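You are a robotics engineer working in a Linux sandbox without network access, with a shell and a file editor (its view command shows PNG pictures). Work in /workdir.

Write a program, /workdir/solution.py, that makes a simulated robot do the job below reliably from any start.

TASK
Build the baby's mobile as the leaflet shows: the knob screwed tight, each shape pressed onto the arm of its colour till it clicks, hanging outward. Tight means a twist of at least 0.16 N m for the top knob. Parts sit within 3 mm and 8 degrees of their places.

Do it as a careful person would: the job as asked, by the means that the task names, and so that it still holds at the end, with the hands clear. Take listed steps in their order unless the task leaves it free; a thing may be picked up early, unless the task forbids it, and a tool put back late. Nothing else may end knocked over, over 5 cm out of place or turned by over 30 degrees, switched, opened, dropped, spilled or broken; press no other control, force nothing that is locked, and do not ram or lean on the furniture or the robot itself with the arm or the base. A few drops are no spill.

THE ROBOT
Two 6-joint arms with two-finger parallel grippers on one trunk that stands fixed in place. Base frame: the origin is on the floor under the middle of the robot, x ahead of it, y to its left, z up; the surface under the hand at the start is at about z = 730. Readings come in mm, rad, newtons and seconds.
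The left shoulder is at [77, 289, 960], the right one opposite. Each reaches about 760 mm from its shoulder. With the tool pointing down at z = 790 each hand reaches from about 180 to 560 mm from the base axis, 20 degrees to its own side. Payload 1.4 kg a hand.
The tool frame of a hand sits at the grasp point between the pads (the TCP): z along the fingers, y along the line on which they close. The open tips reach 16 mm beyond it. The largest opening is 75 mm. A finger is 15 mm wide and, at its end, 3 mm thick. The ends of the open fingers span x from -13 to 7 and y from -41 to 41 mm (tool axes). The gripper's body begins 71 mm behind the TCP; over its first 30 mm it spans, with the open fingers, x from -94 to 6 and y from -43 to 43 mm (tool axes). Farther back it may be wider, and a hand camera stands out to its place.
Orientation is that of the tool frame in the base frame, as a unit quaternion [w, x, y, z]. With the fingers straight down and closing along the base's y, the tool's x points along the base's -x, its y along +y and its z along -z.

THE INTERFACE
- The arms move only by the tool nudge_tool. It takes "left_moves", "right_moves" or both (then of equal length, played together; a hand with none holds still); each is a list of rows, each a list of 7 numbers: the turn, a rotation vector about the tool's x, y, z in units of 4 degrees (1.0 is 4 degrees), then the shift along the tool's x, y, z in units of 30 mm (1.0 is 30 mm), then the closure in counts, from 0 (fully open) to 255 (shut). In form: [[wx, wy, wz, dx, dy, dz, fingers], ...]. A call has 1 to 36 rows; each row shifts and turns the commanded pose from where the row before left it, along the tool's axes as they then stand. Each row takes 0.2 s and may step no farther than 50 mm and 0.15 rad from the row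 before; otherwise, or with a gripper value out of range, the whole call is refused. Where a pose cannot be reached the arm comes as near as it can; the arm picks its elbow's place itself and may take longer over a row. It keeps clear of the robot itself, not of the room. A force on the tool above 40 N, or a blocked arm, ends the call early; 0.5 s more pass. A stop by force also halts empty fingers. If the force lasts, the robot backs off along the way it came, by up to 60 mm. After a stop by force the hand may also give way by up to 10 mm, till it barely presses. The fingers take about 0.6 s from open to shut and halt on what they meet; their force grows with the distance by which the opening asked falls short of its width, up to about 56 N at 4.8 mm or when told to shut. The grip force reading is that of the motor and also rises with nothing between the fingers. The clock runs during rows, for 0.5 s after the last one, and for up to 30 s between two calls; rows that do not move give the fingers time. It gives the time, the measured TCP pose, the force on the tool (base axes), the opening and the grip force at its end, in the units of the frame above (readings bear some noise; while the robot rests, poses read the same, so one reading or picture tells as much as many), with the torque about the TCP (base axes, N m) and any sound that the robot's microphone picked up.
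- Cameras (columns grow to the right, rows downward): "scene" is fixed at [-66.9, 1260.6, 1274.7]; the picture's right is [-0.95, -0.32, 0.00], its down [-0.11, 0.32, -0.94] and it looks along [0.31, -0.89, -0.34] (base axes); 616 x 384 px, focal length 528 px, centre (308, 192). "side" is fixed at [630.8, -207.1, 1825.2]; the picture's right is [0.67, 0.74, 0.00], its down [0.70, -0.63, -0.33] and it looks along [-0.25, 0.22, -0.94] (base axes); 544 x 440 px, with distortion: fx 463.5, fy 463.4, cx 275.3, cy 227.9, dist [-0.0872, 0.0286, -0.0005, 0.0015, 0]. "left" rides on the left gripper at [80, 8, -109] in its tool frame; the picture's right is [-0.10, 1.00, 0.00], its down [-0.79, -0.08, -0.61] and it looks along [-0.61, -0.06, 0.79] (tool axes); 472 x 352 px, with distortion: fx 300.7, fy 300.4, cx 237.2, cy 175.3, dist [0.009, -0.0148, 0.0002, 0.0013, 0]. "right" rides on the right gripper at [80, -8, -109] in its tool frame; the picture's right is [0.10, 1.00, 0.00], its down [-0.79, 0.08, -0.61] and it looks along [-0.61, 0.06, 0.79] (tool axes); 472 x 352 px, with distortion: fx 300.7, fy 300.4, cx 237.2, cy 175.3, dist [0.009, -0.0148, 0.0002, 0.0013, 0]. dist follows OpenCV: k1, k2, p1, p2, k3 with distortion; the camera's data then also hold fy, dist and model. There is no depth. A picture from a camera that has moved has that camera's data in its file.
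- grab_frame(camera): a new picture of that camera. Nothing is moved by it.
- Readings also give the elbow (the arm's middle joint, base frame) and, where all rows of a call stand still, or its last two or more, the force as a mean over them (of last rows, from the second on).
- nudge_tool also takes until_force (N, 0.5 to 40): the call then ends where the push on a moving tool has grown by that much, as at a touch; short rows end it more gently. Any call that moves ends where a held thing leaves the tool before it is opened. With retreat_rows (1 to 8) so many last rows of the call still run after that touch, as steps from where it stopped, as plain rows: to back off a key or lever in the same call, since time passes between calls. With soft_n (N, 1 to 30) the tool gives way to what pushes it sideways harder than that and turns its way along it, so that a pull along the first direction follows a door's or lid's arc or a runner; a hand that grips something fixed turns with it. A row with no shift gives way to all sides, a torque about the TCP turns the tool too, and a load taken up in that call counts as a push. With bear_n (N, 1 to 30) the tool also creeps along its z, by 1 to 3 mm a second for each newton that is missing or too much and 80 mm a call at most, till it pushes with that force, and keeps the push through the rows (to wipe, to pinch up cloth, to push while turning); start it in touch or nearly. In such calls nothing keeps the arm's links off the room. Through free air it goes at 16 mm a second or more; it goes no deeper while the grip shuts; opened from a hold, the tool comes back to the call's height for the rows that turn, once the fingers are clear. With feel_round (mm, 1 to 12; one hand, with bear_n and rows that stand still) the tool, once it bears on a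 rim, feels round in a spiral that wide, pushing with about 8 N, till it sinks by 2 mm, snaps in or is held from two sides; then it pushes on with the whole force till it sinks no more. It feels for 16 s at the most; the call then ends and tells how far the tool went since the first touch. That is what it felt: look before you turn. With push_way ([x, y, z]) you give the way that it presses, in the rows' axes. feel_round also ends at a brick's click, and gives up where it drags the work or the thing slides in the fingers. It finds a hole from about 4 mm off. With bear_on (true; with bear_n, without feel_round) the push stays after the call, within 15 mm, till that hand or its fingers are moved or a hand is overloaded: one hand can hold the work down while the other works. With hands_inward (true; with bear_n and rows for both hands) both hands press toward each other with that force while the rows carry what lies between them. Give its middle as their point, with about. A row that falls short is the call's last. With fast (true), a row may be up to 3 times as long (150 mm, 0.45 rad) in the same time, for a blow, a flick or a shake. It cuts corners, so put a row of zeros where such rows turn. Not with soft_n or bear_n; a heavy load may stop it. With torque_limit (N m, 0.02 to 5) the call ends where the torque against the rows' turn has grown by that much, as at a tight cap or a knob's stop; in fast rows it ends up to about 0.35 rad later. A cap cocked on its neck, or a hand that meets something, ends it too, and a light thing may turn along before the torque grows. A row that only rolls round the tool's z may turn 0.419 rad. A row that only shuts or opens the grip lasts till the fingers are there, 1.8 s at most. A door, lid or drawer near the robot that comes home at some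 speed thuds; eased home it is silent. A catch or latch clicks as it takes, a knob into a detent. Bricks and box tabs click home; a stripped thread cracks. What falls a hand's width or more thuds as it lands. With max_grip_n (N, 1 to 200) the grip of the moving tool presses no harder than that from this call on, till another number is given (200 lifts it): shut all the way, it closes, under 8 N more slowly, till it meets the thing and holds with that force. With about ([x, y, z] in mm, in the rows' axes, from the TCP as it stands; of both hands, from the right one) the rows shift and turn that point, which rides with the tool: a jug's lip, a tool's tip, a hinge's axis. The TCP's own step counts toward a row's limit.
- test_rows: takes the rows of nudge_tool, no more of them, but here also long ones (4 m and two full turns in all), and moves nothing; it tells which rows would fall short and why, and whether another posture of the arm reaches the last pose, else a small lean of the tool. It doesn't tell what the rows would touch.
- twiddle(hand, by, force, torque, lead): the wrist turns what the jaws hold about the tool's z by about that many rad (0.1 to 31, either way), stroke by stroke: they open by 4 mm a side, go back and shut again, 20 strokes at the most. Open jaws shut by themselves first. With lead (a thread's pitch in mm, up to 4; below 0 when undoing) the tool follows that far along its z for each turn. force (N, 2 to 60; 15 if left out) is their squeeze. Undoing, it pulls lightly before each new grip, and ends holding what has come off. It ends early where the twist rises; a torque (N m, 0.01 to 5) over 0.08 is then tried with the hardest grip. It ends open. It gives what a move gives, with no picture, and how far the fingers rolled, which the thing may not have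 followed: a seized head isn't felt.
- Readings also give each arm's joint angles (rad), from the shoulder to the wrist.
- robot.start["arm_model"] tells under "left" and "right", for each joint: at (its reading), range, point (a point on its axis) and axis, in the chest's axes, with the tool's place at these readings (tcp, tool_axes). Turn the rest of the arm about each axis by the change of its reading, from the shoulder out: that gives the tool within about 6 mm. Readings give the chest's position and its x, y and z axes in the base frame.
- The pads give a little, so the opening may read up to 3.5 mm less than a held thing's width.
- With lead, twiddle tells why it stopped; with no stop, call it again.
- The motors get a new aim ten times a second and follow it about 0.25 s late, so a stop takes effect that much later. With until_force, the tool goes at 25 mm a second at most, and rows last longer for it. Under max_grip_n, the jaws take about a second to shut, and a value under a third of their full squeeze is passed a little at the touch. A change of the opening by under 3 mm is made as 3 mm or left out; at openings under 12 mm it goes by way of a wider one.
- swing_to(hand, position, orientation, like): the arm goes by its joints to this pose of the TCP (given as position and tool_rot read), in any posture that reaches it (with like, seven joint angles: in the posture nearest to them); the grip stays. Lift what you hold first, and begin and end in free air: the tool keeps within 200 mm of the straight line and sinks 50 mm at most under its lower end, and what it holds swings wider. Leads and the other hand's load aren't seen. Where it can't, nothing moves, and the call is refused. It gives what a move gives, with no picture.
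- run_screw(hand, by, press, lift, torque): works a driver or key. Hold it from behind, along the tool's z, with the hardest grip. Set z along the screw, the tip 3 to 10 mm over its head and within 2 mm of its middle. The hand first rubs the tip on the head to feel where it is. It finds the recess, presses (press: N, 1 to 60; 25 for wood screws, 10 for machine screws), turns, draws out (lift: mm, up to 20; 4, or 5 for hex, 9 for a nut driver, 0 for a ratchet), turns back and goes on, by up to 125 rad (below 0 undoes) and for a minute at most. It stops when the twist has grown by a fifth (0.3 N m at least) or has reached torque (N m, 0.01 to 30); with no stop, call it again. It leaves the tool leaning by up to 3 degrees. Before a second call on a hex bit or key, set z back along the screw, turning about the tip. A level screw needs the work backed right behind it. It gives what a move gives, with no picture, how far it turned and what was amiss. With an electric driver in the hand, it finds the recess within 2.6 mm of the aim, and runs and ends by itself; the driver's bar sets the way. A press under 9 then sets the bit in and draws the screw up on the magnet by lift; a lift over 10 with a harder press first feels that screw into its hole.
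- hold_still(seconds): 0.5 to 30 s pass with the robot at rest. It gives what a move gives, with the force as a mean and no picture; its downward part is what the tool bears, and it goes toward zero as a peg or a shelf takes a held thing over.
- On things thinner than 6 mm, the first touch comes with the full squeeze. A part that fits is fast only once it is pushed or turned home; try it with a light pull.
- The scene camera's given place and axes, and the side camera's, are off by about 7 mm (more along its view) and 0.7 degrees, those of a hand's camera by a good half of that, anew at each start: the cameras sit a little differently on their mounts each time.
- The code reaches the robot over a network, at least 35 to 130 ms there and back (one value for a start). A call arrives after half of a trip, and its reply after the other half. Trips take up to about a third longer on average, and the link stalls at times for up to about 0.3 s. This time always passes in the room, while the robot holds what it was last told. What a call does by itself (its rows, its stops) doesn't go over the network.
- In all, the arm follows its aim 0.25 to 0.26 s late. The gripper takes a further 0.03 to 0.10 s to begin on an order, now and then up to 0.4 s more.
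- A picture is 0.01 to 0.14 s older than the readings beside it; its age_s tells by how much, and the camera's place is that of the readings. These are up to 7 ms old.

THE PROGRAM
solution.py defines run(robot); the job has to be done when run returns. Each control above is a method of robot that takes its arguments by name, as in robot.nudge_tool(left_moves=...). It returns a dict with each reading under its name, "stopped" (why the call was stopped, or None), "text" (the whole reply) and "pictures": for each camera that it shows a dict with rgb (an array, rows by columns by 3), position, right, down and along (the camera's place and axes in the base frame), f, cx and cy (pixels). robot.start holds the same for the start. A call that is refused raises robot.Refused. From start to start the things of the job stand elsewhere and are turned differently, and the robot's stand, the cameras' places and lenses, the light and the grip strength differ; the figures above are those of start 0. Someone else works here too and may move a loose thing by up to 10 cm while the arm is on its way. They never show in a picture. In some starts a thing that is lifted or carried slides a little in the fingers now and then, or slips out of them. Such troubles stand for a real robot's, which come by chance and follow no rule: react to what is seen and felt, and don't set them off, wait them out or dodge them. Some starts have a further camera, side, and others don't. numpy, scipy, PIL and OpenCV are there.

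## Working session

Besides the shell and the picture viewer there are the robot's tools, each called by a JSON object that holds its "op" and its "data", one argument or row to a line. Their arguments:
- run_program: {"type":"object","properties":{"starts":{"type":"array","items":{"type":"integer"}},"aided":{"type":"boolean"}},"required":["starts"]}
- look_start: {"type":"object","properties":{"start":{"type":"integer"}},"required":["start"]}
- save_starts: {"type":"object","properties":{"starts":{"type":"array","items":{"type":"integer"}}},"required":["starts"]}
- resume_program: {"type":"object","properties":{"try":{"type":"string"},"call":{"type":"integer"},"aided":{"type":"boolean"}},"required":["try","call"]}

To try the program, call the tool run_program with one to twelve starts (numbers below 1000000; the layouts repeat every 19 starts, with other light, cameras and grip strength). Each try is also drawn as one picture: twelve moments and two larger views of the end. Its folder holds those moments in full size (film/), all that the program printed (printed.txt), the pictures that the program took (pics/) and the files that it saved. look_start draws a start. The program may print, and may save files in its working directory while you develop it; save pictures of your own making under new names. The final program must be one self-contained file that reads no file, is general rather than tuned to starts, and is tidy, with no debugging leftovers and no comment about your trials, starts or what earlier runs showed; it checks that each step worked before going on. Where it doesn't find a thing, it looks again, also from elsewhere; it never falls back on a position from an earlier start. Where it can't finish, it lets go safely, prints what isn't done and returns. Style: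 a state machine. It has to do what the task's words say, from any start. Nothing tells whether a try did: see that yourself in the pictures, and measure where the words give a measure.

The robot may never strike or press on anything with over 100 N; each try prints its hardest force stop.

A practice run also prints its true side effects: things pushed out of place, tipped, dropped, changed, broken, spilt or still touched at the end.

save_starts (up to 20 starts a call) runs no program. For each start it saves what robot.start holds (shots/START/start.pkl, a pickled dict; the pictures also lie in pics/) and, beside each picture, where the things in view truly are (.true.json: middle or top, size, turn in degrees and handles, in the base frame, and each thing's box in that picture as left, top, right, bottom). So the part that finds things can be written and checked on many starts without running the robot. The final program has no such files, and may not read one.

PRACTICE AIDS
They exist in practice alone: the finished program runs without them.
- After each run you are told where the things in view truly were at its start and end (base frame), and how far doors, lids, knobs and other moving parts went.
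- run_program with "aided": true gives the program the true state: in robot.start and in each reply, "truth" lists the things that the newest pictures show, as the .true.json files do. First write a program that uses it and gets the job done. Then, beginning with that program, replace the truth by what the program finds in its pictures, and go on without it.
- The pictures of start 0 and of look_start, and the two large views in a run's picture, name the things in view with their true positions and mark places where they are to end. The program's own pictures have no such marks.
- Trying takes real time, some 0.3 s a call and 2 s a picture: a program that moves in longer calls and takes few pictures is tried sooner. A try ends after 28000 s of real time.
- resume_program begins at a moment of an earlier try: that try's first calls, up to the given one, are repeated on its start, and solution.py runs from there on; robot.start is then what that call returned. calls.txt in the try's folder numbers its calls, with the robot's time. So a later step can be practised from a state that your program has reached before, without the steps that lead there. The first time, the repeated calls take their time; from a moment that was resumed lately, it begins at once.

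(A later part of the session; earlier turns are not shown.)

{"op": "run_program", "data": {
  "starts": [134,135,136,137,138,139,140,141,142],
  "aided": false
}}

```text
start 134: the program ran to its end; ended at 1922 s after 1022 calls; force stops 0; side effects: none; picture: runs/060_start134/film.png
truly, at the start (base frame, mm): weighted foot middle [438.0, 8.0, 760.0], turned -85.0 degrees; mobile mast middle [317.0, 2.0, 749.0], turned 95.0 degrees; hub disc middle [568.0, 239.0, 743.0], turned -95.0 degrees; yellow and blue arm middle [470.0, 290.0, 748.0], turned -91.0 degrees; pink and teal arm middle [340.0, 292.0, 748.0], turned -91.0 degrees; orange and purple arm middle [405.0, 291.0, 748.0], turned 89.0 degrees; top knob middle [573.0, 16.0, 751.0], turned 159.0 degrees; yellow hanging star middle [577.0, -229.0, 741.0], turned -11.0 degrees; blue hanging cloud middle [373.0, -383.0, 799.0], turned -1.0 degrees; pink hanging heart middle [286.0, -241.0, 744.0], turned -174.0 degrees; teal hanging fish middle [503.0, -385.0, 800.0], turned -1.0 degrees; orange hanging sun middle [338.0, -460.0, 740.0], turned 141.0 degrees; purple hanging moon middle [445.0, -276.0, 755.0], turned -27.0 degrees; green project board middle [417.0, 1.0, 782.0], turned -91.0 degrees
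truly, at the end (base frame, mm): weighted foot middle [314.0, 56.0, 760.0], turned -65.0 degrees; mobile mast middle [314.0, 56.0, 856.0], turned 50.0 degrees; hub disc middle [313.0, 56.0, 915.0], turned -70.0 degrees; yellow and blue arm middle [313.0, 56.0, 928.0], turned -11.0 degrees; pink and teal arm middle [313.0, 56.0, 938.0], turned 49.0 degrees; orange and purple arm middle [313.0, 56.0, 948.0], turned 109.0 degrees; top knob middle [314.0, 56.0, 961.0], turned 166.0 degrees; yellow hanging star middle [423.0, 35.0, 897.0], turned -11.0 degrees; blue hanging cloud middle [203.0, 77.0, 903.0], turned -10.0 degrees; pink hanging heart middle [387.0, 141.0, 907.0], turned 46.0 degrees; teal hanging fish middle [240.0, -29.0, 913.0], turned 45.0 degrees; orange hanging sun middle [277.0, 162.0, 915.0], turned 107.0 degrees; purple hanging moon middle [345.0, -51.0, 915.0], turned 109.0 degrees
The mobile is built.

start 135: the program ran to its end; ended at 1828 s after 960 calls; force stops 0; side effects: none; picture: runs/060_start135/film.png
truly, at the start (base frame, mm): weighted foot middle [429.0, -216.0, 760.0], turned 179.0 degrees; mobile mast middle [325.0, -85.0, 749.0], turned 91.0 degrees; hub disc middle [550.0, 130.0, 743.0], turned -90.0 degrees; yellow and blue arm middle [475.0, 205.0, 748.0], turned -90.0 degrees; pink and teal arm middle [345.0, 205.0, 748.0], turned -90.0 degrees; orange and purple arm middle [410.0, 205.0, 748.0], turned 90.0 degrees; top knob middle [618.0, 170.0, 742.0], turned 69.0 degrees; yellow hanging star middle [601.0, -426.0, 741.0], turned -56.0 degrees; blue hanging cloud middle [385.0, -470.0, 799.0], turned 0.0 degrees; pink hanging heart middle [366.0, -535.0, 740.0], turned -108.0 degrees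; teal hanging fish middle [515.0, -471.0, 800.0], turned 0.0 degrees; orange hanging sun middle [292.0, -345.0, 745.0], turned -119.0 degrees; purple hanging moon middle [605.0, -299.0, 753.0], turned 0.0 degrees; green project board middle [425.0, -85.0, 782.0], turned -90.0 degrees
truly, at the end (base frame, mm): weighted foot middle [317.0, 12.0, 760.0], turned -144.0 degrees; mobile mast middle [317.0, 12.0, 856.0], turned -89.0 degrees; hub disc middle [317.0, 11.0, 915.0], turned -151.0 degrees; yellow and blue arm middle [317.0, 12.0, 928.0], turned -91.0 degrees; pink and teal arm middle [317.0, 11.0, 938.0], turned -31.0 degrees; orange and purple arm middle [317.0, 11.0, 948.0], turned 29.0 degrees; top knob middle [317.0, 12.0, 961.0], turned 31.0 degrees; yellow hanging star middle [315.0, -100.0, 897.0], turned -94.0 degrees; blue hanging cloud middle [318.0, 124.0, 903.0], turned -92.0 degrees; pink hanging heart middle [413.0, -46.0, 907.0], turned -33.0 degrees; teal hanging fish middle [221.0, 69.0, 913.0], turned -33.0 degrees; orange hanging sun middle [415.0, 65.0, 915.0], turned 26.0 degrees; purple hanging moon middle [216.0, -38.0, 915.0], turned 29.0 degrees; toddler t-shirt middle [558.0, 538.0, 765.0], its own corners (two of the hem, then the upper outer ends) [[465.0, 514.0, 734.0], [558.0, 508.0, 731.0], [634.0, 473.0, 733.0], [526.0, 633.0, 731.0]], the middle of its top edge [649.0, 579.0, 739.0], 22% lying open; green project board middle [425.0, -85.0, 782.0], turned -90.0 degrees
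The mobile is built.

start 136: the program ran to its end; ended at 1680 s after 872 calls; force stops 0; side effects: none; picture: runs/060_start136/film.png
truly, at the start (base frame, mm): weighted foot middle [527.0, 101.0, 760.0], turned -84.0 degrees; mobile mast middle [327.0, 118.0, 749.0], turned 117.0 degrees; hub disc middle [582.0, 327.0, 743.0], turned -23.0 degrees; yellow and blue arm middle [475.0, 409.0, 748.0], turned -90.0 degrees; pink and teal arm middle [305.0, 448.0, 748.0], turned -80.0 degrees; orange and purple arm middle [410.0, 409.0, 748.0], turned 90.0 degrees; top knob middle [461.0, 230.0, 751.0], turned 28.0 degrees; yellow hanging star middle [570.0, -85.0, 745.0], turned -121.0 degrees; blue hanging cloud middle [390.0, -267.0, 799.0], turned 0.0 degrees; pink hanging heart middle [303.0, -203.0, 745.0], turned -116.0 degrees; teal hanging fish middle [520.0, -266.0, 800.0], turned 0.0 degrees; orange hanging sun middle [357.0, -107.0, 745.0], turned 84.0 degrees; purple hanging moon middle [592.0, -168.0, 755.0], turned 3.0 degrees; green project board middle [427.0, 119.0, 782.0], turned -90.0 degrees; baby mobile leaflet middle [760.0, 84.0, 863.0], turned -89.0 degrees
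truly, at the end (base frame, mm): weighted foot middle [314.0, 74.0, 760.0], turned -162.0 degrees; mobile mast middle [314.0, 74.0, 856.0], turned 14.0 degrees; hub disc middle [315.0, 74.0, 915.0], turned 12.0 degrees; yellow and blue arm middle [315.0, 74.0, 928.0], turned -107.0 degrees; pink and teal arm middle [315.0, 74.0, 938.0], turned -47.0 degrees; orange and purple arm middle [315.0, 74.0, 948.0], turned 13.0 degrees; top knob middle [314.0, 74.0, 961.0], turned 139.0 degrees; yellow hanging star middle [281.0, -33.0, 897.0], turned -108.0 degrees; blue hanging cloud middle [348.0, 181.0, 903.0], turned -108.0 degrees; pink hanging heart middle [390.0, -9.0, 907.0], turned -51.0 degrees; teal hanging fish middle [239.0, 157.0, 913.0], turned -50.0 degrees; orange hanging sun middle [424.0, 99.0, 915.0], turned 14.0 degrees; purple hanging moon middle [204.0, 55.0, 915.0], turned 11.0 degrees; green project board middle [427.0, 119.0, 782.0], turned -90.0 degrees
The mobile is built.

start 137: the program ran to its end; ended at 1766 s after 907 calls; force stops 0; side effects: none; picture: runs/060_start137/film.png
truly, at the start (base frame, mm): weighted foot middle [457.0, -15.0, 760.0], turned -92.0 degrees; mobile mast middle [317.0, -11.0, 749.0], turned 100.0 degrees; hub disc middle [569.0, -17.0, 743.0], turned 174.0 degrees; yellow and blue arm middle [582.0, 394.0, 748.0], turned -60.0 degrees; pink and teal arm middle [347.0, 278.0, 748.0], turned -92.0 degrees; orange and purple arm middle [412.0, 276.0, 748.0], turned 88.0 degrees; top knob middle [576.0, 167.0, 751.0], turned 37.0 degrees; yellow hanging star middle [417.0, -333.0, 745.0], turned -167.0 degrees; blue hanging cloud middle [365.0, -398.0, 799.0], turned -2.0 degrees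; pink hanging heart middle [343.0, -215.0, 744.0], turned 125.0 degrees; teal hanging fish middle [495.0, -402.0, 800.0], turned -2.0 degrees; orange hanging sun middle [317.0, -327.0, 745.0], turned -17.0 degrees; purple hanging moon middle [602.0, -318.0, 751.0], turned -48.0 degrees; green project board middle [417.0, -14.0, 782.0], turned -92.0 degrees
truly, at the end (base frame, mm): weighted foot middle [314.0, 51.0, 760.0], turned -77.0 degrees; mobile mast middle [314.0, 51.0, 856.0], turned -82.0 degrees; hub disc middle [315.0, 51.0, 915.0], turned -144.0 degrees; yellow and blue arm middle [315.0, 51.0, 928.0], turned -84.0 degrees; pink and teal arm middle [315.0, 51.0, 938.0], turned -24.0 degrees; orange and purple arm middle [315.0, 51.0, 948.0], turned 36.0 degrees; top knob middle [314.0, 51.0, 961.0], turned 19.0 degrees; yellow hanging star middle [326.0, -60.0, 897.0], turned -88.0 degrees; blue hanging cloud middle [303.0, 163.0, 903.0], turned -86.0 degrees; pink hanging heart middle [417.0, 5.0, 907.0], turned -27.0 degrees; teal hanging fish middle [213.0, 97.0, 913.0], turned -25.0 degrees; orange hanging sun middle [406.0, 116.0, 915.0], turned 32.0 degrees; purple hanging moon middle [221.0, -9.0, 915.0], turned 34.0 degrees
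The mobile is built.

start 138: the program ran to its end; ended at 1751 s after 924 calls; force stops 0; side effects: none; picture: runs/060_start138/film.png
truly, at the start (base frame, mm): weighted foot middle [386.0, -7.0, 760.0], turned -31.0 degrees; mobile mast middle [272.0, -1.0, 749.0], turned 95.0 degrees; hub disc middle [458.0, 168.0, 743.0], turned 107.0 degrees; yellow and blue arm middle [418.0, 392.0, 748.0], turned -88.0 degrees; pink and teal arm middle [283.0, 290.0, 748.0], turned -88.0 degrees; orange and purple arm middle [348.0, 291.0, 748.0], turned 92.0 degrees; top knob middle [614.0, 331.0, 742.0], turned -170.0 degrees; yellow hanging star middle [553.0, -326.0, 741.0], turned -45.0 degrees; blue hanging cloud middle [344.0, -384.0, 799.0], turned 2.0 degrees; pink hanging heart middle [335.0, -465.0, 741.0], turned -53.0 degrees; teal hanging fish middle [474.0, -380.0, 800.0], turned 2.0 degrees; orange hanging sun middle [274.0, -406.0, 745.0], turned -1.0 degrees; purple hanging moon middle [524.0, 19.0, 755.0], turned 9.0 degrees; green project board middle [372.0, 2.0, 782.0], turned -88.0 degrees; baby mobile leaflet middle [703.0, 71.0, 863.0], turned -84.0 degrees
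truly, at the end (base frame, mm): weighted foot middle [370.0, 76.0, 760.0], turned 93.0 degrees; mobile mast middle [370.0, 76.0, 856.0], turned 29.0 degrees; hub disc middle [370.0, 76.0, 915.0], turned -153.0 degrees; yellow and blue arm middle [369.0, 76.0, 928.0], turned -93.0 degrees; pink and teal arm middle [369.0, 76.0, 938.0], turned -33.0 degrees; orange and purple arm middle [370.0, 76.0, 948.0], turned 35.0 degrees; top knob middle [370.0, 76.0, 961.0], turned -98.0 degrees; yellow hanging star middle [363.0, -36.0, 897.0], turned -97.0 degrees; blue hanging cloud middle [375.0, 188.0, 903.0], turned -96.0 degrees; pink hanging heart middle [463.0, 14.0, 907.0], turned -36.0 degrees; teal hanging fish middle [276.0, 138.0, 913.0], turned -35.0 degrees; orange hanging sun middle [462.0, 139.0, 915.0], turned 32.0 degrees; purple hanging moon middle [274.0, 17.0, 915.0], turned 34.0 degrees
The mobile is built.

start 139: the program ran to its end; ended at 1654 s after 851 calls; force stops 0; side effects: none; picture: runs/060_start139/film.png
truly, at the start (base frame, mm): weighted foot middle [380.0, -246.0, 760.0], turned 98.0 degrees; mobile mast middle [275.0, -135.0, 749.0], turned 91.0 degrees; hub disc middle [609.0, 217.0, 734.0], turned -63.0 degrees; yellow and blue arm middle [423.0, 90.0, 748.0], turned -83.0 degrees; pink and teal arm middle [295.0, 155.0, 748.0], turned -90.0 degrees; orange and purple arm middle [360.0, 155.0, 748.0], turned 90.0 degrees; top knob middle [525.0, 145.0, 751.0], turned 122.0 degrees; yellow hanging star middle [537.0, -162.0, 741.0], turned 3.0 degrees; blue hanging cloud middle [336.0, -520.0, 799.0], turned 0.0 degrees; pink hanging heart middle [309.0, -579.0, 740.0], turned 93.0 degrees; teal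 hanging fish middle [466.0, -520.0, 800.0], turned 0.0 degrees; orange hanging sun middle [244.0, -473.0, 744.0], turned 180.0 degrees; purple hanging moon middle [569.0, -439.0, 752.0], turned 0.0 degrees; green project board middle [375.0, -135.0, 782.0], turned -90.0 degrees
truly, at the end (base frame, mm): weighted foot middle [312.0, -55.0, 760.0], turned -156.0 degrees; mobile mast middle [312.0, -55.0, 856.0], turned -101.0 degrees; hub disc middle [312.0, -55.0, 915.0], turned -162.0 degrees; yellow and blue arm middle [312.0, -55.0, 928.0], turned -102.0 degrees; pink and teal arm middle [312.0, -55.0, 938.0], turned -43.0 degrees; orange and purple arm middle [312.0, -55.0, 948.0], turned 17.0 degrees; top knob middle [312.0, -55.0, 961.0], turned -29.0 degrees; yellow hanging star middle [288.0, -164.0, 897.0], turned -106.0 degrees; blue hanging cloud middle [336.0, 55.0, 903.0], turned -101.0 degrees; pink hanging heart middle [394.0, -131.0, 907.0], turned -44.0 degrees; teal hanging fish middle [229.0, 21.0, 913.0], turned -41.0 degrees; orange hanging sun middle [419.0, -22.0, 915.0], turned 16.0 degrees; purple hanging moon middle [203.0, -82.0, 915.0], turned 17.0 degrees; toddler t-shirt middle [508.0, 488.0, 765.0], its own corners (two of the hem, then the upper outer ends) [[415.0, 464.0, 734.0], [508.0, 458.0, 731.0], [584.0, 423.0, 733.0], [476.0, 584.0, 731.0]], the middle of its top edge [599.0, 529.0, 739.0], 22% lying open; green project board middle [375.0, -135.0, 782.0], turned -90.0 degrees
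The mobile is built.

start 140: the program ran to its end; ended at 2577 s after 1377 calls; force stops 0; side effects: none; picture: runs/060_start140/film.png
truly, at the start (base frame, mm): weighted foot middle [545.0, 31.0, 760.0], turned 78.0 degrees; mobile mast middle [327.0, 6.0, 749.0], turned 123.0 degrees; hub disc middle [534.0, 183.0, 743.0], turned -6.0 degrees; yellow and blue arm middle [470.0, 299.0, 748.0], turned -89.0 degrees; pink and teal arm middle [316.0, 303.0, 748.0], turned -88.0 degrees; orange and purple arm middle [405.0, 298.0, 748.0], turned 91.0 degrees; top knob middle [569.0, 369.0, 751.0], turned 158.0 degrees; yellow hanging star middle [461.0, -357.0, 745.0], turned 5.0 degrees; blue hanging cloud middle [396.0, -378.0, 799.0], turned 1.0 degrees; pink hanging heart middle [298.0, -252.0, 744.0], turned -137.0 degrees; teal hanging fish middle [526.0, -375.0, 800.0], turned 1.0 degrees; orange hanging sun middle [423.0, -303.0, 745.0], turned -32.0 degrees; purple hanging moon middle [606.0, -371.0, 755.0], turned -25.0 degrees; green project board middle [427.0, 8.0, 782.0], turned -89.0 degrees
truly, at the end (base frame, mm): weighted foot middle [312.0, 55.0, 760.0], turned -133.0 degrees; mobile mast middle [312.0, 55.0, 856.0], turned -16.0 degrees; hub disc middle [312.0, 55.0, 915.0], turned 162.0 degrees; yellow and blue arm middle [312.0, 56.0, 928.0], turned 162.0 degrees; pink and teal arm middle [312.0, 56.0, 938.0], turned -139.0 degrees; orange and purple arm middle [312.0, 56.0, 948.0], turned -79.0 degrees; top knob middle [312.0, 56.0, 961.0], turned -66.0 degrees; yellow hanging star middle [205.0, 90.0, 897.0], turned 157.0 degrees; blue hanging cloud middle [418.0, 21.0, 903.0], turned 160.0 degrees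; pink hanging heart middle [227.0, -18.0, 907.0], turned -141.0 degrees; teal hanging fish middle [397.0, 129.0, 913.0], turned -141.0 degrees; orange hanging sun middle [458.0, -121.0, 745.0], turned -163.0 degrees; purple hanging moon middle [296.0, 167.0, 915.0], turned -78.0 degrees
stroke (knob): the left hand was stopped: row 1 (row 1: the arm can't take that pose from this posture; short by 0.0 mm and 0.052 rad)
turn (knob): the mobile isn't where it was
hang_on (star): its seat isn't where it was
turn (knob): the mobile isn't where it was
hang_on (sun): out of the right hand's reach
hang_on (sun): out of the right hand's reach
hang_on (sun): its seat isn't where it was
locate (sun): the mobile doesn't show as it was built
locate (sun): the mobile doesn't show as it was built
locate (sun): the mobile doesn't show as it was built
locate (sun): the mobile doesn't show as it was built
locate (sun): the mobile doesn't show as it was built
locate (sun): the mobile doesn't show as it was built
hang_on (sun): it doesn't go onto its seat
Not done: sun

start 141: the program ran to its end; ended at 1921 s after 1016 calls; force stops 0; side effects: none; picture: runs/060_start141/film.png
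truly, at the start (base frame, mm): weighted foot middle [527.0, -192.0, 760.0], turned -85.0 degrees; mobile mast middle [316.0, -145.0, 749.0], turned 117.0 degrees; hub disc middle [522.0, -20.0, 743.0], turned 139.0 degrees; yellow and blue arm middle [476.0, 212.0, 748.0], turned -98.0 degrees; pink and teal arm middle [344.0, 144.0, 748.0], turned -92.0 degrees; orange and purple arm middle [409.0, 142.0, 748.0], turned 88.0 degrees; top knob middle [452.0, -50.0, 751.0], turned -5.0 degrees; yellow hanging star middle [449.0, -411.0, 745.0], turned 89.0 degrees; blue hanging cloud middle [366.0, -532.0, 799.0], turned -2.0 degrees; pink hanging heart middle [276.0, -469.0, 744.0], turned 178.0 degrees; teal hanging fish middle [496.0, -535.0, 800.0], turned -2.0 degrees; orange hanging sun middle [265.0, -328.0, 741.0], turned 178.0 degrees; purple hanging moon middle [555.0, -371.0, 755.0], turned 5.0 degrees; green project board middle [416.0, -148.0, 782.0], turned -92.0 degrees
truly, at the end (base frame, mm): weighted foot middle [312.0, 57.0, 760.0], turned 31.0 degrees; mobile mast middle [312.0, 57.0, 856.0], turned 147.0 degrees; hub disc middle [312.0, 57.0, 915.0], turned -154.0 degrees; yellow and blue arm middle [312.0, 57.0, 928.0], turned 27.0 degrees; pink and teal arm middle [312.0, 57.0, 938.0], turned 87.0 degrees; orange and purple arm middle [312.0, 57.0, 948.0], turned 146.0 degrees; top knob middle [311.0, 57.0, 961.0], turned 45.0 degrees; yellow hanging star middle [412.0, 107.0, 897.0], turned 24.0 degrees; blue hanging cloud middle [212.0, 7.0, 903.0], turned 25.0 degrees; pink hanging heart middle [319.0, 169.0, 907.0], turned 83.0 degrees; teal hanging fish middle [305.0, -55.0, 913.0], turned 84.0 degrees; orange hanging sun middle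 [219.0, 119.0, 915.0], turned 144.0 degrees; purple hanging moon middle [402.0, -10.0, 915.0], turned 146.0 degrees; green project board middle [416.0, -147.0, 782.0], turned -92.0 degrees; toddler t-shirt middle [558.0, 488.0, 765.0], its own corners (two of the hem, then the upper outer ends) [[465.0, 464.0, 734.0], [558.0, 458.0, 731.0], [634.0, 423.0, 733.0], [526.0, 583.0, 731.0]], the middle of its top edge [649.0, 529.0, 739.0], 22% lying open
pick (sun): the sun isn't where it was
The mobile is built.

start 142: the program ran to its end; ended at 1900 s after 949 calls; force stops 0; side effects: none; picture: runs/060_start142/film.png
truly, at the start (base frame, mm): weighted foot middle [385.0, -182.0, 760.0], turned 91.0 degrees; mobile mast middle [265.0, -69.0, 749.0], turned 95.0 degrees; hub disc middle [509.0, 248.0, 743.0], turned -53.0 degrees; yellow and blue arm middle [432.0, 264.0, 748.0], turned -96.0 degrees; pink and teal arm middle [290.0, 220.0, 748.0], turned -91.0 degrees; orange and purple arm middle [355.0, 219.0, 748.0], turned 89.0 degrees; top knob middle [447.0, 49.0, 751.0], turned 117.0 degrees; yellow hanging star middle [509.0, -141.0, 740.0], turned -172.0 degrees; blue hanging cloud middle [319.0, -455.0, 799.0], turned -1.0 degrees; pink hanging heart middle [264.0, -372.0, 744.0], turned 92.0 degrees; teal hanging fish middle [449.0, -458.0, 800.0], turned -1.0 degrees; orange hanging sun middle [217.0, -298.0, 742.0], turned 179.0 degrees; purple hanging moon middle [463.0, -7.0, 755.0], turned 6.0 degrees; green project board middle [365.0, -71.0, 782.0], turned -91.0 degrees; baby mobile leaflet middle [688.0, -132.0, 863.0], turned -92.0 degrees
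truly, at the end (base frame, mm): weighted foot middle [292.0, -48.0, 760.0], turned -53.0 degrees; mobile mast middle [292.0, -48.0, 856.0], turned 63.0 degrees; hub disc middle [292.0, -48.0, 915.0], turned 62.0 degrees; yellow and blue arm middle [292.0, -48.0, 928.0], turned -58.0 degrees; pink and teal arm middle [292.0, -48.0, 938.0], turned 2.0 degrees; orange and purple arm middle [292.0, -48.0, 948.0], turned 62.0 degrees; top knob middle [292.0, -48.0, 961.0], turned -78.0 degrees; yellow hanging star middle [351.0, -143.0, 897.0], turned -59.0 degrees; blue hanging cloud middle [232.0, 47.0, 903.0], turned -59.0 degrees; pink hanging heart middle [404.0, -44.0, 907.0], turned -1.0 degrees; teal hanging fish middle [180.0, -52.0, 913.0], turned 0.0 degrees; orange hanging sun middle [344.0, 51.0, 915.0], turned 62.0 degrees; purple hanging moon middle [235.0, -145.0, 915.0], turned 64.0 degrees; toddler t-shirt middle [508.0, 538.0, 765.0], its own corners (two of the hem, then the upper outer ends) [[415.0, 514.0, 734.0], [508.0, 508.0, 731.0], [584.0, 473.0, 733.0], [476.0, 633.0, 731.0]], the middle of its top edge [599.0, 579.0, 739.0], 22% lying open; green project board middle [365.0, -71.0, 782.0], turned -91.0 degrees
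The mobile is built.
```

```bash
cd /workdir; cat runs/060_start140/printed.txt; ls runs/060_start140/pics | wc -l; ls runs/060_start140/pics | head -5; ls runs/060_start140/pics | tail -5; head -3 runs/060_start140/calls.txt; tail -3 runs/060_start140/calls.txt; grep -v -E "(grab_frame|nudge_tool|swing_to)$" runs/060_start140/calls.txt | head
```

```text
stroke (knob): the left hand was stopped: row 1 (row 1: the arm can't take that pose from this posture; short by 0.0 mm and 0.052 rad)
turn (knob): the mobile isn't where it was
hang_on (star): its seat isn't where it was
turn (knob): the mobile isn't where it was
hang_on (sun): out of the right hand's reach
hang_on (sun): out of the right hand's reach
hang_on (sun): its seat isn't where it was
locate (sun): the mobile doesn't show as it was built
locate (sun): the mobile doesn't show as it was built
locate (sun): the mobile doesn't show as it was built
locate (sun): the mobile doesn't show as it was built
locate (sun): the mobile doesn't show as it was built
locate (sun): the mobile doesn't show as it was built
hang_on (sun): it doesn't go onto its seat
Not done: sun
954
000_left.json
000_left.png
000_right.json
000_right.png
000_scene.json
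987_right.png
994_right.json
994_right.png
999_right.json
999_right.png
1 1.3 s swing_to
2 3.5 s nudge_tool
3 4.3 s swing_to
1375 2570.2 s nudge_tool
1376 2571.3 s nudge_tool
1377 2576.7 s nudge_tool
```

View /workdir/runs/060_start140/film.png

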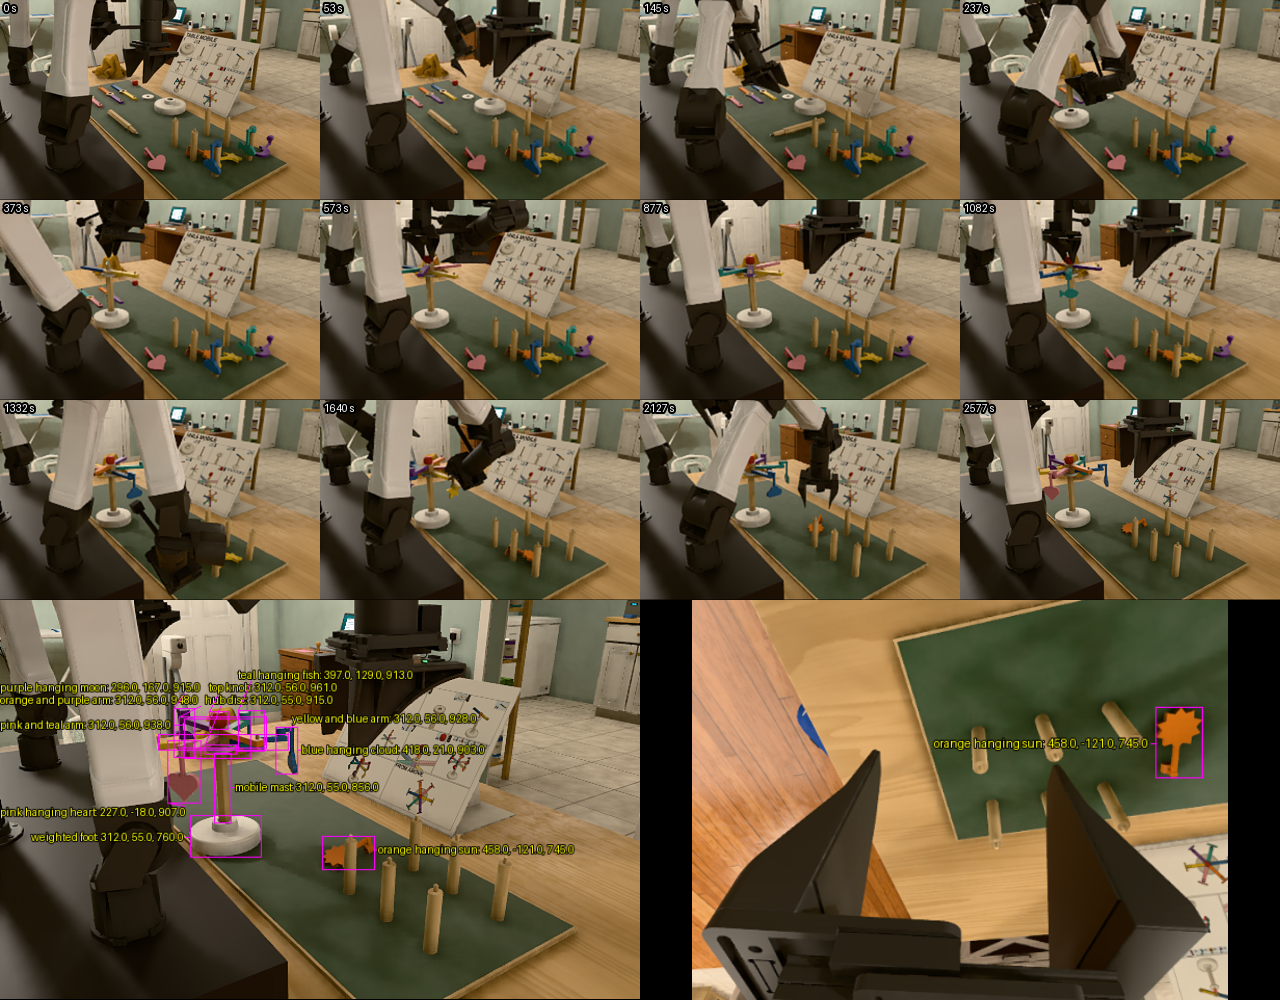

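```bash
cd /workdir; cmp solution.py dev/final_059.py && echo "final saved"; ./mk.py; grep -n "setbacks" dev/wrap.py | head; sed -n '/^class Sight/,/^def find_board/p' src/e_vis.py
```

```text
final saved
83:            if sum(job.setbacks.values())>STOP_AFTER: break
class Sight:
    """One picture of a hand's camera, and what it tells the world."""

    def __init__(self, world, side, shot):
        self.world, self.side, self.camera, self.picture = world, side, (side, "camera"), Picture(shot, world.balance[side])
        self.matches, self.missed, self.view = {}, {}, inverse(world.pose(self.camera))
        self.fingers = self.cover(side, self.gripper(side), self.gripper(side).faces)

    def gripper(self, side):
        return gripper_model(round(2 * self.world.opening[side]) / 2)

    def screens(self, name, pose):
        """The meshes, in the camera's frame, of all that may stand before a thing at this pose."""
        centre, radius = carried(pose, MODELS[name].middle), MODELS[name].radius
        others = [(other, MODELS[other]) for other in self.world.things() if other != name]
        screens, view = [], inverse(self.world.pose(self.camera))
        for other, model in others + [(side, self.gripper(side)) for side in SIDES]:
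            place = view @ self.world.pose(other)
            middle = carried(place, model.middle)
            angles = [np.arcsin(r / norm(c)) if r < norm(c) else np.pi for c, r in ((centre, radius), (middle, model.radius))]
            if np.arccos(np.clip(unit(centre) @ unit(middle), -1, 1)) < sum(angles) + 0.05:
                screens.append((carried(place, model.verts), model.faces))
        return screens

    def take(self, name, match):
        self.world.observe(self.camera, name, match.pose, match.information, match.gradient)
        self.matches[name] = match
        self.world.best_view[name] = max(self.world.best_view.get(name, 0), match.length * match.support)
        if merit(match) > PROOF:
            self.world.proven.add(name)

    def unslip(self, name, match):
        """Moves a part along its slide if it fits better there, and gives the match to go on with."""
        model, world = MODELS[name], self.world
        slip = model.slide and self.picture.slip(model, match.pose, self.screens(name, match.pose))
        if slip is not None:
            to_ends = np.outer(model.slide, model.slide)
            pose = match.pose @ untwist(slip)
            better = self.picture.match(model, pose, world.doubt(self.camera, name) + to_ends / 900, self.screens(name, pose))
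            if convincing(better) and better.support > match.support:
                world.value[name] = world.value[name] @ untwist(slip)
                world.loosen(name, to_ends / 4)
                return better
        return match

    def calibrate_colours(self):
        """Balances the camera's colours on the board's felt."""
        blobs = self.blobs(self.picture.labels == COLOURS.index("green"), 1500)
        if blobs:
            felt = np.median(self.picture.light[blobs[0][:, 1], blobs[0][:, 0]], 0) / self.world.balance[self.side]
            self.world.balance[self.side] = ((FELT + 40) / (felt + 40)).astype(np.float32)

    def calibrate_mount(self):
        """Measures the camera's seat on the hand from the outline of the empty fingers."""
        match = self.picture.match(self.gripper(self.side), self.world.relative(self.camera, self.side),
                                   self.world.doubt(self.camera, self.side), [])
        if match is not None and match.support > 0.55 and match.surprise < 30:
            self.take(self.side, match)

    def in_view(self, name):
        points = carried(self.world.relative(self.camera, name), MODELS[name].cloud[:150])
        return np.mean(self.picture.shows(self.picture.pixels(points)) & (points[:, 2] < 750))

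    def extent(self, name):
        """The length of a thing's outline that ought to show."""
        pose = self.world.relative(self.camera, name)
        outline = self.picture.outline(MODELS[name], pose, self.screens(name, pose))
        return outline.lengths[outline.outer].sum()

    def compare(self, name, extra=0):
        pose = self.world.relative(self.camera, name)
        return self.picture.match(MODELS[name], pose, self.world.doubt(self.camera, name) + extra, self.screens(name, pose))

    def recapture(self, name, key, cov):
        """Seeks a thing near its place, supposing that an entry of the world's state has shifted as cov says.

        The larger things that would have shifted with it have to go on fitting the picture.
        """
        world, slot = self.world, self.world.slot[key]
        slope = world.relative_slope(self.camera, name)[:, slot]
        match = self.compare(name, slope @ cov @ slope.T)
        if not convincing(match, 0.7) or match.surprise > 16:
            return False
        before = copy.deepcopy((world.__dict__, self.matches))
        fellows = [other for other, each in self.matches.items()
                   if other in world and each.length > max(match.length, 200) and world.slope(other)[:, slot].any()]
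        world.loosen(key, cov)
        self.take(name, match)
        for other in fellows:
            self.take(other, self.matches[other])
        log('recapture', name, key, [round(self.strain(other)) for other in [name, *fellows]])
        if fellows and max(map(self.strain, [name, *fellows])) > 100:
            world.__dict__, self.matches = before
            return False
        if world.loose(key):
            world.sure.discard(key)
        return True

    def strain(self, name):
        """How badly the world's pose of a thing agrees with its match: about 100 for a pixel all round."""
        away = between(self.matches[name].pose, self.world.relative(self.camera, name))
        return away @ self.matches[name].information @ away

    def suspects(self, name):
        """What may have shifted if a thing isn't quite at its place, and how far; the mildest first."""
        world = self.world
        root = world.root(name)
        holder, up = world.parent[root], world.pose(root)[2, :3]
        if holder in SIDES:
            arm = [((holder, "slack"), spread(2, 2, 0.3, 0.3))] if holder != self.side else []
            return arm + [(root, spread(1.5, 1.5, 2.5, 2.5)), (root, spread(5, 5, 12, 12))]
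        if root == name and not world.children(name):
            return [(name, spread(8, 3, 8, 15, up))]
        slides = [(root, spread(2, 0, 0, 2)), (root, spread(8, 0, 0, 12))]
        if name == root:
            return slides
        own = spread(0.3, 0.3, 1.5, 5) if name in world.sure else spread(1.5, 3, 3, 6)
        return [("mast", WOBBLE), (name, own), slides[0], ("mast", 9 * WOBBLE), slides[1]]

    def realign(self):
        """Seeks the board supposing that less is known of the arm's errors than the world holds."""
        trial = copy.deepcopy(self.world)
        trial.distrust(self.side)
        pose = trial.relative(self.camera, "board")
        match = self.picture.match(MODELS["board"], pose, trial.doubt(self.camera, "board"), self.screens("board", pose))
        if convincing(match, 0.72) and match.length > 250:
            self.world.distrust(self.side)
            self.take("board", match)

    def on_plane(self, pixels, z):
        camera = self.world.pose(self.camera)
        rays = self.picture.rays(pixels) @ camera[:3, :3].T
        return camera[:3, 3] + rays * ((z - camera[2, 3]) / np.minimum(rays[:, 2], -1e-3))[:, None]

    def cover(self, key, model, faces):
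        """The pixels that these faces of a model cover."""
        mask = np.zeros(self.picture.labels.shape, np.uint8)
        corners = carried(self.world.relative(self.camera, key), model.verts)[faces]
        for triangle in self.picture.pixels(corners[corners[:, :, 2].min(1) > 25]).round().astype(np.int32):
            cv2.fillConvexPoly(mask, triangle, 1)
        return mask > 0

    def patches(self, colour, but=None):
        """The patches of a colour that no known thing but one accounts for: pixels, middle and area of each."""
        mask = (self.picture.labels == colour) & ~self.fingers
        for name in self.world.things():
            model = MODELS[name]
            if name != but and colour in model.colours and mask.any() and self.in_view(name) > 0:
                mask &= ~self.cover(name, model, model.faces[model.colours == colour])
        mask = cv2.morphologyEx(mask[:LAST_ROW].astype(np.uint8), cv2.MORPH_OPEN, np.ones((3, 3), np.uint8))
        _, numbers, stats, centres = cv2.connectedComponentsWithStats(mask)
        for k in np.flatnonzero(stats[1:, cv2.CC_STAT_AREA] >= 60) + 1:
            middle = self.on_plane(centres[k], BOARD_Z + 8)[0]
            depth = carried(inverse(self.world.pose(self.camera)), middle)[2]
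            if depth < 640 and 150 < middle[0] < 860 and abs(middle[1]) < 800:
                area = stats[k, cv2.CC_STAT_AREA] * (depth / self.picture.focal[0]) ** 2
                yield np.argwhere(numbers == k)[:, ::-1], middle, area

    def guesses(self, name, patch):
        """Resting poses in which the thing would cover this patch, the best first: score, oddness and pose of each."""
        model, view = MODELS[name], inverse(self.world.pose(self.camera))
        cloud, colours = model.cloud[:220], model.colours[model.cloud_faces[:220]]
        own = colours == model.main_colour
        anchor, spots = cloud[own].mean(0), patch[::len(patch) // 50 + 1]
        near = 1 + 2 * np.sqrt(len(patch) / own.sum())
        posts = carried(self.world.pose("board"), np.array([(x, y, POST_HEIGHT + 1) for x, y in POSTS]))
        tries = []
        for rest, (ground, margin) in product(model.rests(), ((BOARD_Z, 8), (TABLE_Z, -8))):
            middle = self.on_plane(patch.mean(0), ground + carried(rest, anchor)[2])[0]
            lying = frame(-anchor @ rest[:3, :3].T, rest[:3, :3])
            yaws = range(0, model.yaw_period if abs(rest[2, 2]) > 0.99 else 360, 10)
            poses = np.array([frame(middle) @ spin(UP, yaw) @ lying for yaw in yaws])
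            borne = self.world.ground(poses[:, :3] @ np.append(model.mass_centre, 1), margin) == ground
            if borne.any():
                tries.append((lies_oddly(name, rest), poses[borne]))
        if name in SHAPES:
            middle = self.on_plane(patch.mean(0), posts[0, 2] + anchor[2])[0]
            tries += [(False, [frame(post) @ spin(UP, yaw) @ spin(LEFT, 5) for yaw in range(0, 360, 10)])
                      for post in posts if norm((post - middle)[:2]) < 55]
        found = []
        for odd, poses in tries:
            pixels = np.array([self.picture.pixels(carried(view @ pose, cloud)) for pose in poses])
            columns, rows = np.clip(pixels, 0, self.picture.size - 1).astype(int).transpose(2, 0, 1)
            shown = self.picture.shows(pixels) & ~self.fingers[rows, columns]
            inside = np.sum(self.picture.share_of(colours, pixels, 1) * shown, 1) / (0.7 * shown.sum(1) + 0.3 * len(cloud))
            gaps = np.array([cKDTree(each[own]).query(spots)[0] for each in pixels])
            score = inside * np.exp(-(gaps / near) ** 2).mean(1)
            peaks = np.flatnonzero((score >= np.roll(score, 1)) & (score >= np.roll(score, -1)))
            found += [(score[k] - 0.03 * odd, odd, poses[k]) for k in peaks[np.argsort(-score[peaks])[:2]]]
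        return sorted(found, key=lambda guess: -guess[0])

    def wrong_end(self, name, match):
        """Whether the knob's hole shows where a match has its top, or doesn't show where it has its underside."""
        facing = -match.pose[:3, 2] @ unit(match.pose[:3, 3])
        if name != "knob" or abs(facing) < 0.4 or norm(match.pose[:3, 3]) > CLOSE:
            return False
        circles = np.array([carried(match.pose, ring(8, KNOB_HEIGHT * (facing > 0), radius)) for radius in (1.2, 7)])
        red = cv2.remap(self.picture.light[..., 0], self.picture.pixels(circles).astype(np.float32), None, cv2.INTER_LINEAR)
        return (np.median(red[0]) < 0.6 * np.median(red[1])) == (facing > 0)

    def find(self, name, to_beat=0.0):
        """Seeks a loose part anywhere in the picture, and enters it in the world if it is there.

        That it lies in an odd way, or far off the board, is believed only from close by.
        """
        model, view, best = MODELS[name], inverse(self.world.pose(self.camera)), None
        least, most = PATCH_AREAS[kind(name)]
        for patch, middle, area in self.patches(model.main_colour, name):
            if 0.3 * least < area < most and name not in self.world:
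                self.world.hints[name].append(middle)
            close = norm(carried(view, middle)) < CLOSE
            guesses = self.guesses(name, patch) if least < area < most and (close or off_edge(self.world, middle) > -140) else []
            guesses = [guess for guess in guesses if close or not guess[1]]
            for score, odd, pose in guesses[:5]:
                if score < max(0.3, 0.75 * guesses[0][0]):
                    break
                cov = spread(4, 7, 10 if name in SHAPES else 4, 12 if model.yaw_period < 360 else 8, pose[2, :3])
                match = self.picture.match(model, view @ pose, cov, self.screens(name, view @ pose))
                if convincing(match, 0.78) and match.share > (0.8 if odd else 0.6) and match.clean > 0.6:
                    if merit(match) - ODDNESS * odd > to_beat and not self.wrong_end(name, match):
                        to_beat, best = merit(match) - ODDNESS * odd, (pose, match)
        if best is not None:
            pose, match = best
            self.world.add(name, None, pose, rest_doubt(self.world, name, pose))
            self.take(name, match)
            better = self.unslip(name, match)
            if better is not match:
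                self.take(name, better)
        return best is not None

    def blobs(self, mask, least):
        """The pixels of each large patch of a mask, the largest first."""
        mask = cv2.morphologyEx((mask & ~self.fingers)[:LAST_ROW].astype(np.uint8), cv2.MORPH_OPEN, np.ones((3, 3), np.uint8))
        _, numbers, stats, _ = cv2.connectedComponentsWithStats(mask)
        sizes = stats[1:, cv2.CC_STAT_AREA]
        return [np.argwhere(numbers == k + 1)[:, ::-1] for k in np.argsort(-sizes) if sizes[k] >= least]

    def felt(self):
        """Points of the board's felt."""
        blobs = self.blobs(self.picture.labels == COLOURS.index("green"), 1500)
        points = self.on_plane(np.concatenate(blobs + [np.zeros((0, 2))])[::5], BOARD_Z)
        return points[(points[:, 0] > 120) & (points[:, 0] < 800) & (np.abs(points[:, 1]) < 800)]

    def whiteness(self, points):
        """For points of the room: 1 where the picture is white, -1 where it has another colour, 0 where it can't tell."""
        pixels = self.picture.pixels(carried(self.view, points))
        columns, rows = np.moveaxis(np.clip(pixels, 0, self.picture.size - 1).astype(int), -1, 0)
        told = self.picture.shows(pixels) & ~self.fingers[rows, columns]
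        return told * np.where(self.picture.labels[rows, columns] == COLOURS.index("white"), 1, -1)

    def note_clutter(self):
        """Takes each large vivid patch beside the board for a heap that the arms have to keep off."""
        for blob in self.blobs(self.picture.vivid, 1200):
            points = self.on_plane(blob, TABLE_Z + 45)
            (x, y), radius = cv2.minEnclosingCircle(points[:, :2].astype(np.float32))
            centre = np.array([x, y, TABLE_Z])
            known = any(norm(centre - other) < 60 for other in self.world.clutter)
            if 60 < radius < 190 and x > 300 and self.world.ground(centre) == TABLE_Z and not known:
                self.world.clutter.append(centre)

    def follow(self, name):
        """Refines a known thing's pose. If a part ought to show there but doesn't, gives the match that has failed."""
        world, match = self.world, self.compare(name)
        if match is None:
            return None
        loose = world.loose(name)
        if convincing(match):
            doubtful = loose and match.support < 0.85 and match.share > 0.7 and match.length > 0.8 * world.best_view[name]
            if not (doubtful and self.find(name, merit(match) + 0.15)):
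                self.take(name, match if world.children(name) else self.unslip(name, match))
        elif name == "board":
            self.realign()
        elif name in PARTS and match.share > 0.25 and match.length > 70:
            glaring = world.built_in(name) and match.support > 0.92 and match.surprise < 8
            return None if glaring else match
        return None

    def review(self):
        """Becomes sure of the loose parts that show well from close by, once no other way of lying fits them better."""
        for name in [name for name in self.matches if self.world.loose(name) and name not in self.world.sure]:
            if norm(carried(self.view, self.world.middle(name))) < CLOSE and self.matches[name].share > 0.7:
                oddness = ODDNESS * lies_oddly(name, self.world.pose(name)) + self.wrong_end(name, self.matches[name])
                self.find(name, merit(self.matches[name]) + 0.08 - oddness)
                if self.matches[name].support > 0.72:
                    self.world.sure.add(name)

    def find_mobile(self, reach):
        """Seeks the mobile by the colours of its arms, all round its axis and this far aside. Tells whether they show."""
        world, arms = self.world, [arm for arm in ARMS if self.world.built_in(arm)]
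        if not arms:
            return "foot" in self.matches or self.find("foot")
        points = np.concatenate([carried(world.relative("foot", arm), MODELS[arm].cloud[:60]) for arm in arms])
        colours = np.concatenate([MODELS[arm].colours[MODELS[arm].cloud_faces[:60]] for arm in arms])
        foot, bars = world.relative(self.camera, "foot"), colours != COLOURS.index("wood")
        flat = points[bars, 0] + 1j * points[bars, 1]
        best, scatter = np.zeros(3), np.array([reach, reach, np.pi])
        for blur in (12, 6, 3):
            tries = np.vstack([np.zeros(3), best + scatter * RANDOM.uniform(-1, 1, (6000 if blur > 6 else 1500, 3))])
            moved = flat * np.exp(1j * tries[:, 2:]) + tries[:, :1] + 1j * tries[:, 1:2]
            pixels = self.picture.pixels(carried(foot, np.stack([moved.real, moved.imag, 0 * moved.real + points[bars, 2]], -1)))
            score = np.sum(self.picture.share_of(colours[bars], pixels, blur) * self.picture.shows(pixels), 1)
            best, scatter = tries[score.argmax()], np.array([blur, blur, blur / 60]) * 1.5
        if score.max() < 0.05 * len(flat):
            return False
        stayed = score[0] > 0.9 * score.max()
        if not stayed:
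            world.value["foot"] = world.value["foot"] @ frame((*best[:2], 0), best[2] * UP)
        world.loosen("foot", spread(0.5, 0, 0, 1) if stayed else spread(5, 0, 0, 4))
        return True

    def follow_all(self, names):
        """Follows these things, the largest first. Then seeks those that have moved, or notes them as missed."""
        names = sorted((name for name in names if self.in_view(name) > 0.08), key=self.extent, reverse=True)
        for name in [name for name in names if self.follow(name)]:
            match = self.follow(name)
            found = match is None or (self.world.loose(name) and match.support < 0.85 and self.find(name))
            if not (found or any(self.recapture(name, *each) for each in self.suspects(name))):
                self.missed[name] = match

    def mobile_fit(self):
        """The lengths of the mobile's outline that fit the picture, and that don't."""
        return [sum(notes[name].length for name in self.world.mobile() if name in notes) for notes in (self.matches, self.missed)]

    def confirms(self):
        """Whether the picture shows the mobile as the world has it."""
        fitting, missing = self.mobile_fit()
        return any(name in self.matches for name in self.world.mobile()[1:]) and fitting > 3 * missing + 200

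    def regain(self):
        """Seeks the mobile anew, with its mast upright. If that fails, the world stays as it was, but isn't sure of it."""
        world, names = self.world, self.world.mobile()
        before = copy.deepcopy((world.__dict__, self.matches, self.missed))
        world.reset("mast", upright(world.value["mast"]), 9 * WOBBLE)
        self.find_mobile(110)
        for name in names:
            self.matches.pop(name, None)
            self.missed.pop(name, None)
        self.follow_all(names)
        log('regain', self.mobile_fit())
        if not self.confirms():
            world.__dict__, self.matches, self.missed = before
            world.sure.discard("foot")

    def study(self):
        """Follows all known things, and seeks the parts that aren't known for certain."""
        world = self.world
        self.follow_all(world.things())
        for name, match in self.missed.items():
            if world.loose(name) and match.filled < 0.35 and match.support < 0.6 and match.share > 0.45:
                world.forget(name)
        fitting, missing = self.mobile_fit()
        if world.built_in("mast") and missing > 0.7 * fitting + 100:
            self.regain()
        if self.confirms():
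            world.sure.add("foot")
        self.view = inverse(world.pose(self.camera))
        for name in PARTS:
            if name not in world or (world.loose(name) and name not in world.proven):
                self.find(name, PROOF if name in world else 0)
            if name in self.matches and world.loose(name) and not (name in SHAPES and world.pose(name)[2, 2] > 0.9):
                world.touch_ground(name)


# The least and the most that each kind of part shows of its main colour, in square mm.
PATCH_AREAS = {"foot": (6000, 24000), "mast": (1500, 9000), "disc": (350, 3600), "arm": (500, 3600), "knob": (300, 1500),
               "shape": (250, 4500)}
```

{"op": "run_program", "data": {
  "starts": [140],
  "aided": true
}}

```text
start 140: the program ran to its end; ended at 1777 s after 913 calls; force stops 0; side effects: none; picture: runs/061_start140/film.png
truly, at the start (base frame, mm): weighted foot middle [545.0, 31.0, 760.0], turned 78.0 degrees; mobile mast middle [327.0, 6.0, 749.0], turned 123.0 degrees; hub disc middle [534.0, 183.0, 743.0], turned -6.0 degrees; yellow and blue arm middle [470.0, 299.0, 748.0], turned -89.0 degrees; pink and teal arm middle [316.0, 303.0, 748.0], turned -88.0 degrees; orange and purple arm middle [405.0, 298.0, 748.0], turned 91.0 degrees; top knob middle [569.0, 369.0, 751.0], turned 158.0 degrees; yellow hanging star middle [461.0, -357.0, 745.0], turned 5.0 degrees; blue hanging cloud middle [396.0, -378.0, 799.0], turned 1.0 degrees; pink hanging heart middle [298.0, -252.0, 744.0], turned -137.0 degrees; teal hanging fish middle [526.0, -375.0, 800.0], turned 1.0 degrees; orange hanging sun middle [423.0, -303.0, 745.0], turned -32.0 degrees; purple hanging moon middle [606.0, -371.0, 755.0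], turned -25.0 degrees; green project board middle [427.0, 8.0, 782.0], turned -89.0 degrees
truly, at the end (base frame, mm): weighted foot middle [319.0, 49.0, 760.0], turned -34.0 degrees; mobile mast middle [319.0, 49.0, 856.0], turned 81.0 degrees; hub disc middle [319.0, 49.0, 915.0], turned -99.0 degrees; yellow and blue arm middle [319.0, 49.0, 928.0], turned -100.0 degrees; pink and teal arm middle [319.0, 49.0, 938.0], turned -40.0 degrees; orange and purple arm middle [319.0, 49.0, 948.0], turned 20.0 degrees; top knob middle [319.0, 49.0, 961.0], turned 61.0 degrees; yellow hanging star middle [300.0, -61.0, 897.0], turned -100.0 degrees; blue hanging cloud middle [338.0, 160.0, 903.0], turned -102.0 degrees; pink hanging heart middle [404.0, -23.0, 907.0], turned -42.0 degrees; teal hanging fish middle [233.0, 122.0, 913.0], turned -42.0 degrees; orange hanging sun middle [424.0, 88.0, 915.0], turned 17.0 degrees; purple hanging moon middle [212.0, 16.0, 915.0], turned 21.0 degrees
[623 1175s] pick (moon): the fingers are 0 mm apart, not 20
[646 1214s] pick (moon): the fingers are 0 mm apart, not 19
[913 1777s] The mobile is built.
calls 913 clock 1777 real 3140 cpu 298
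```

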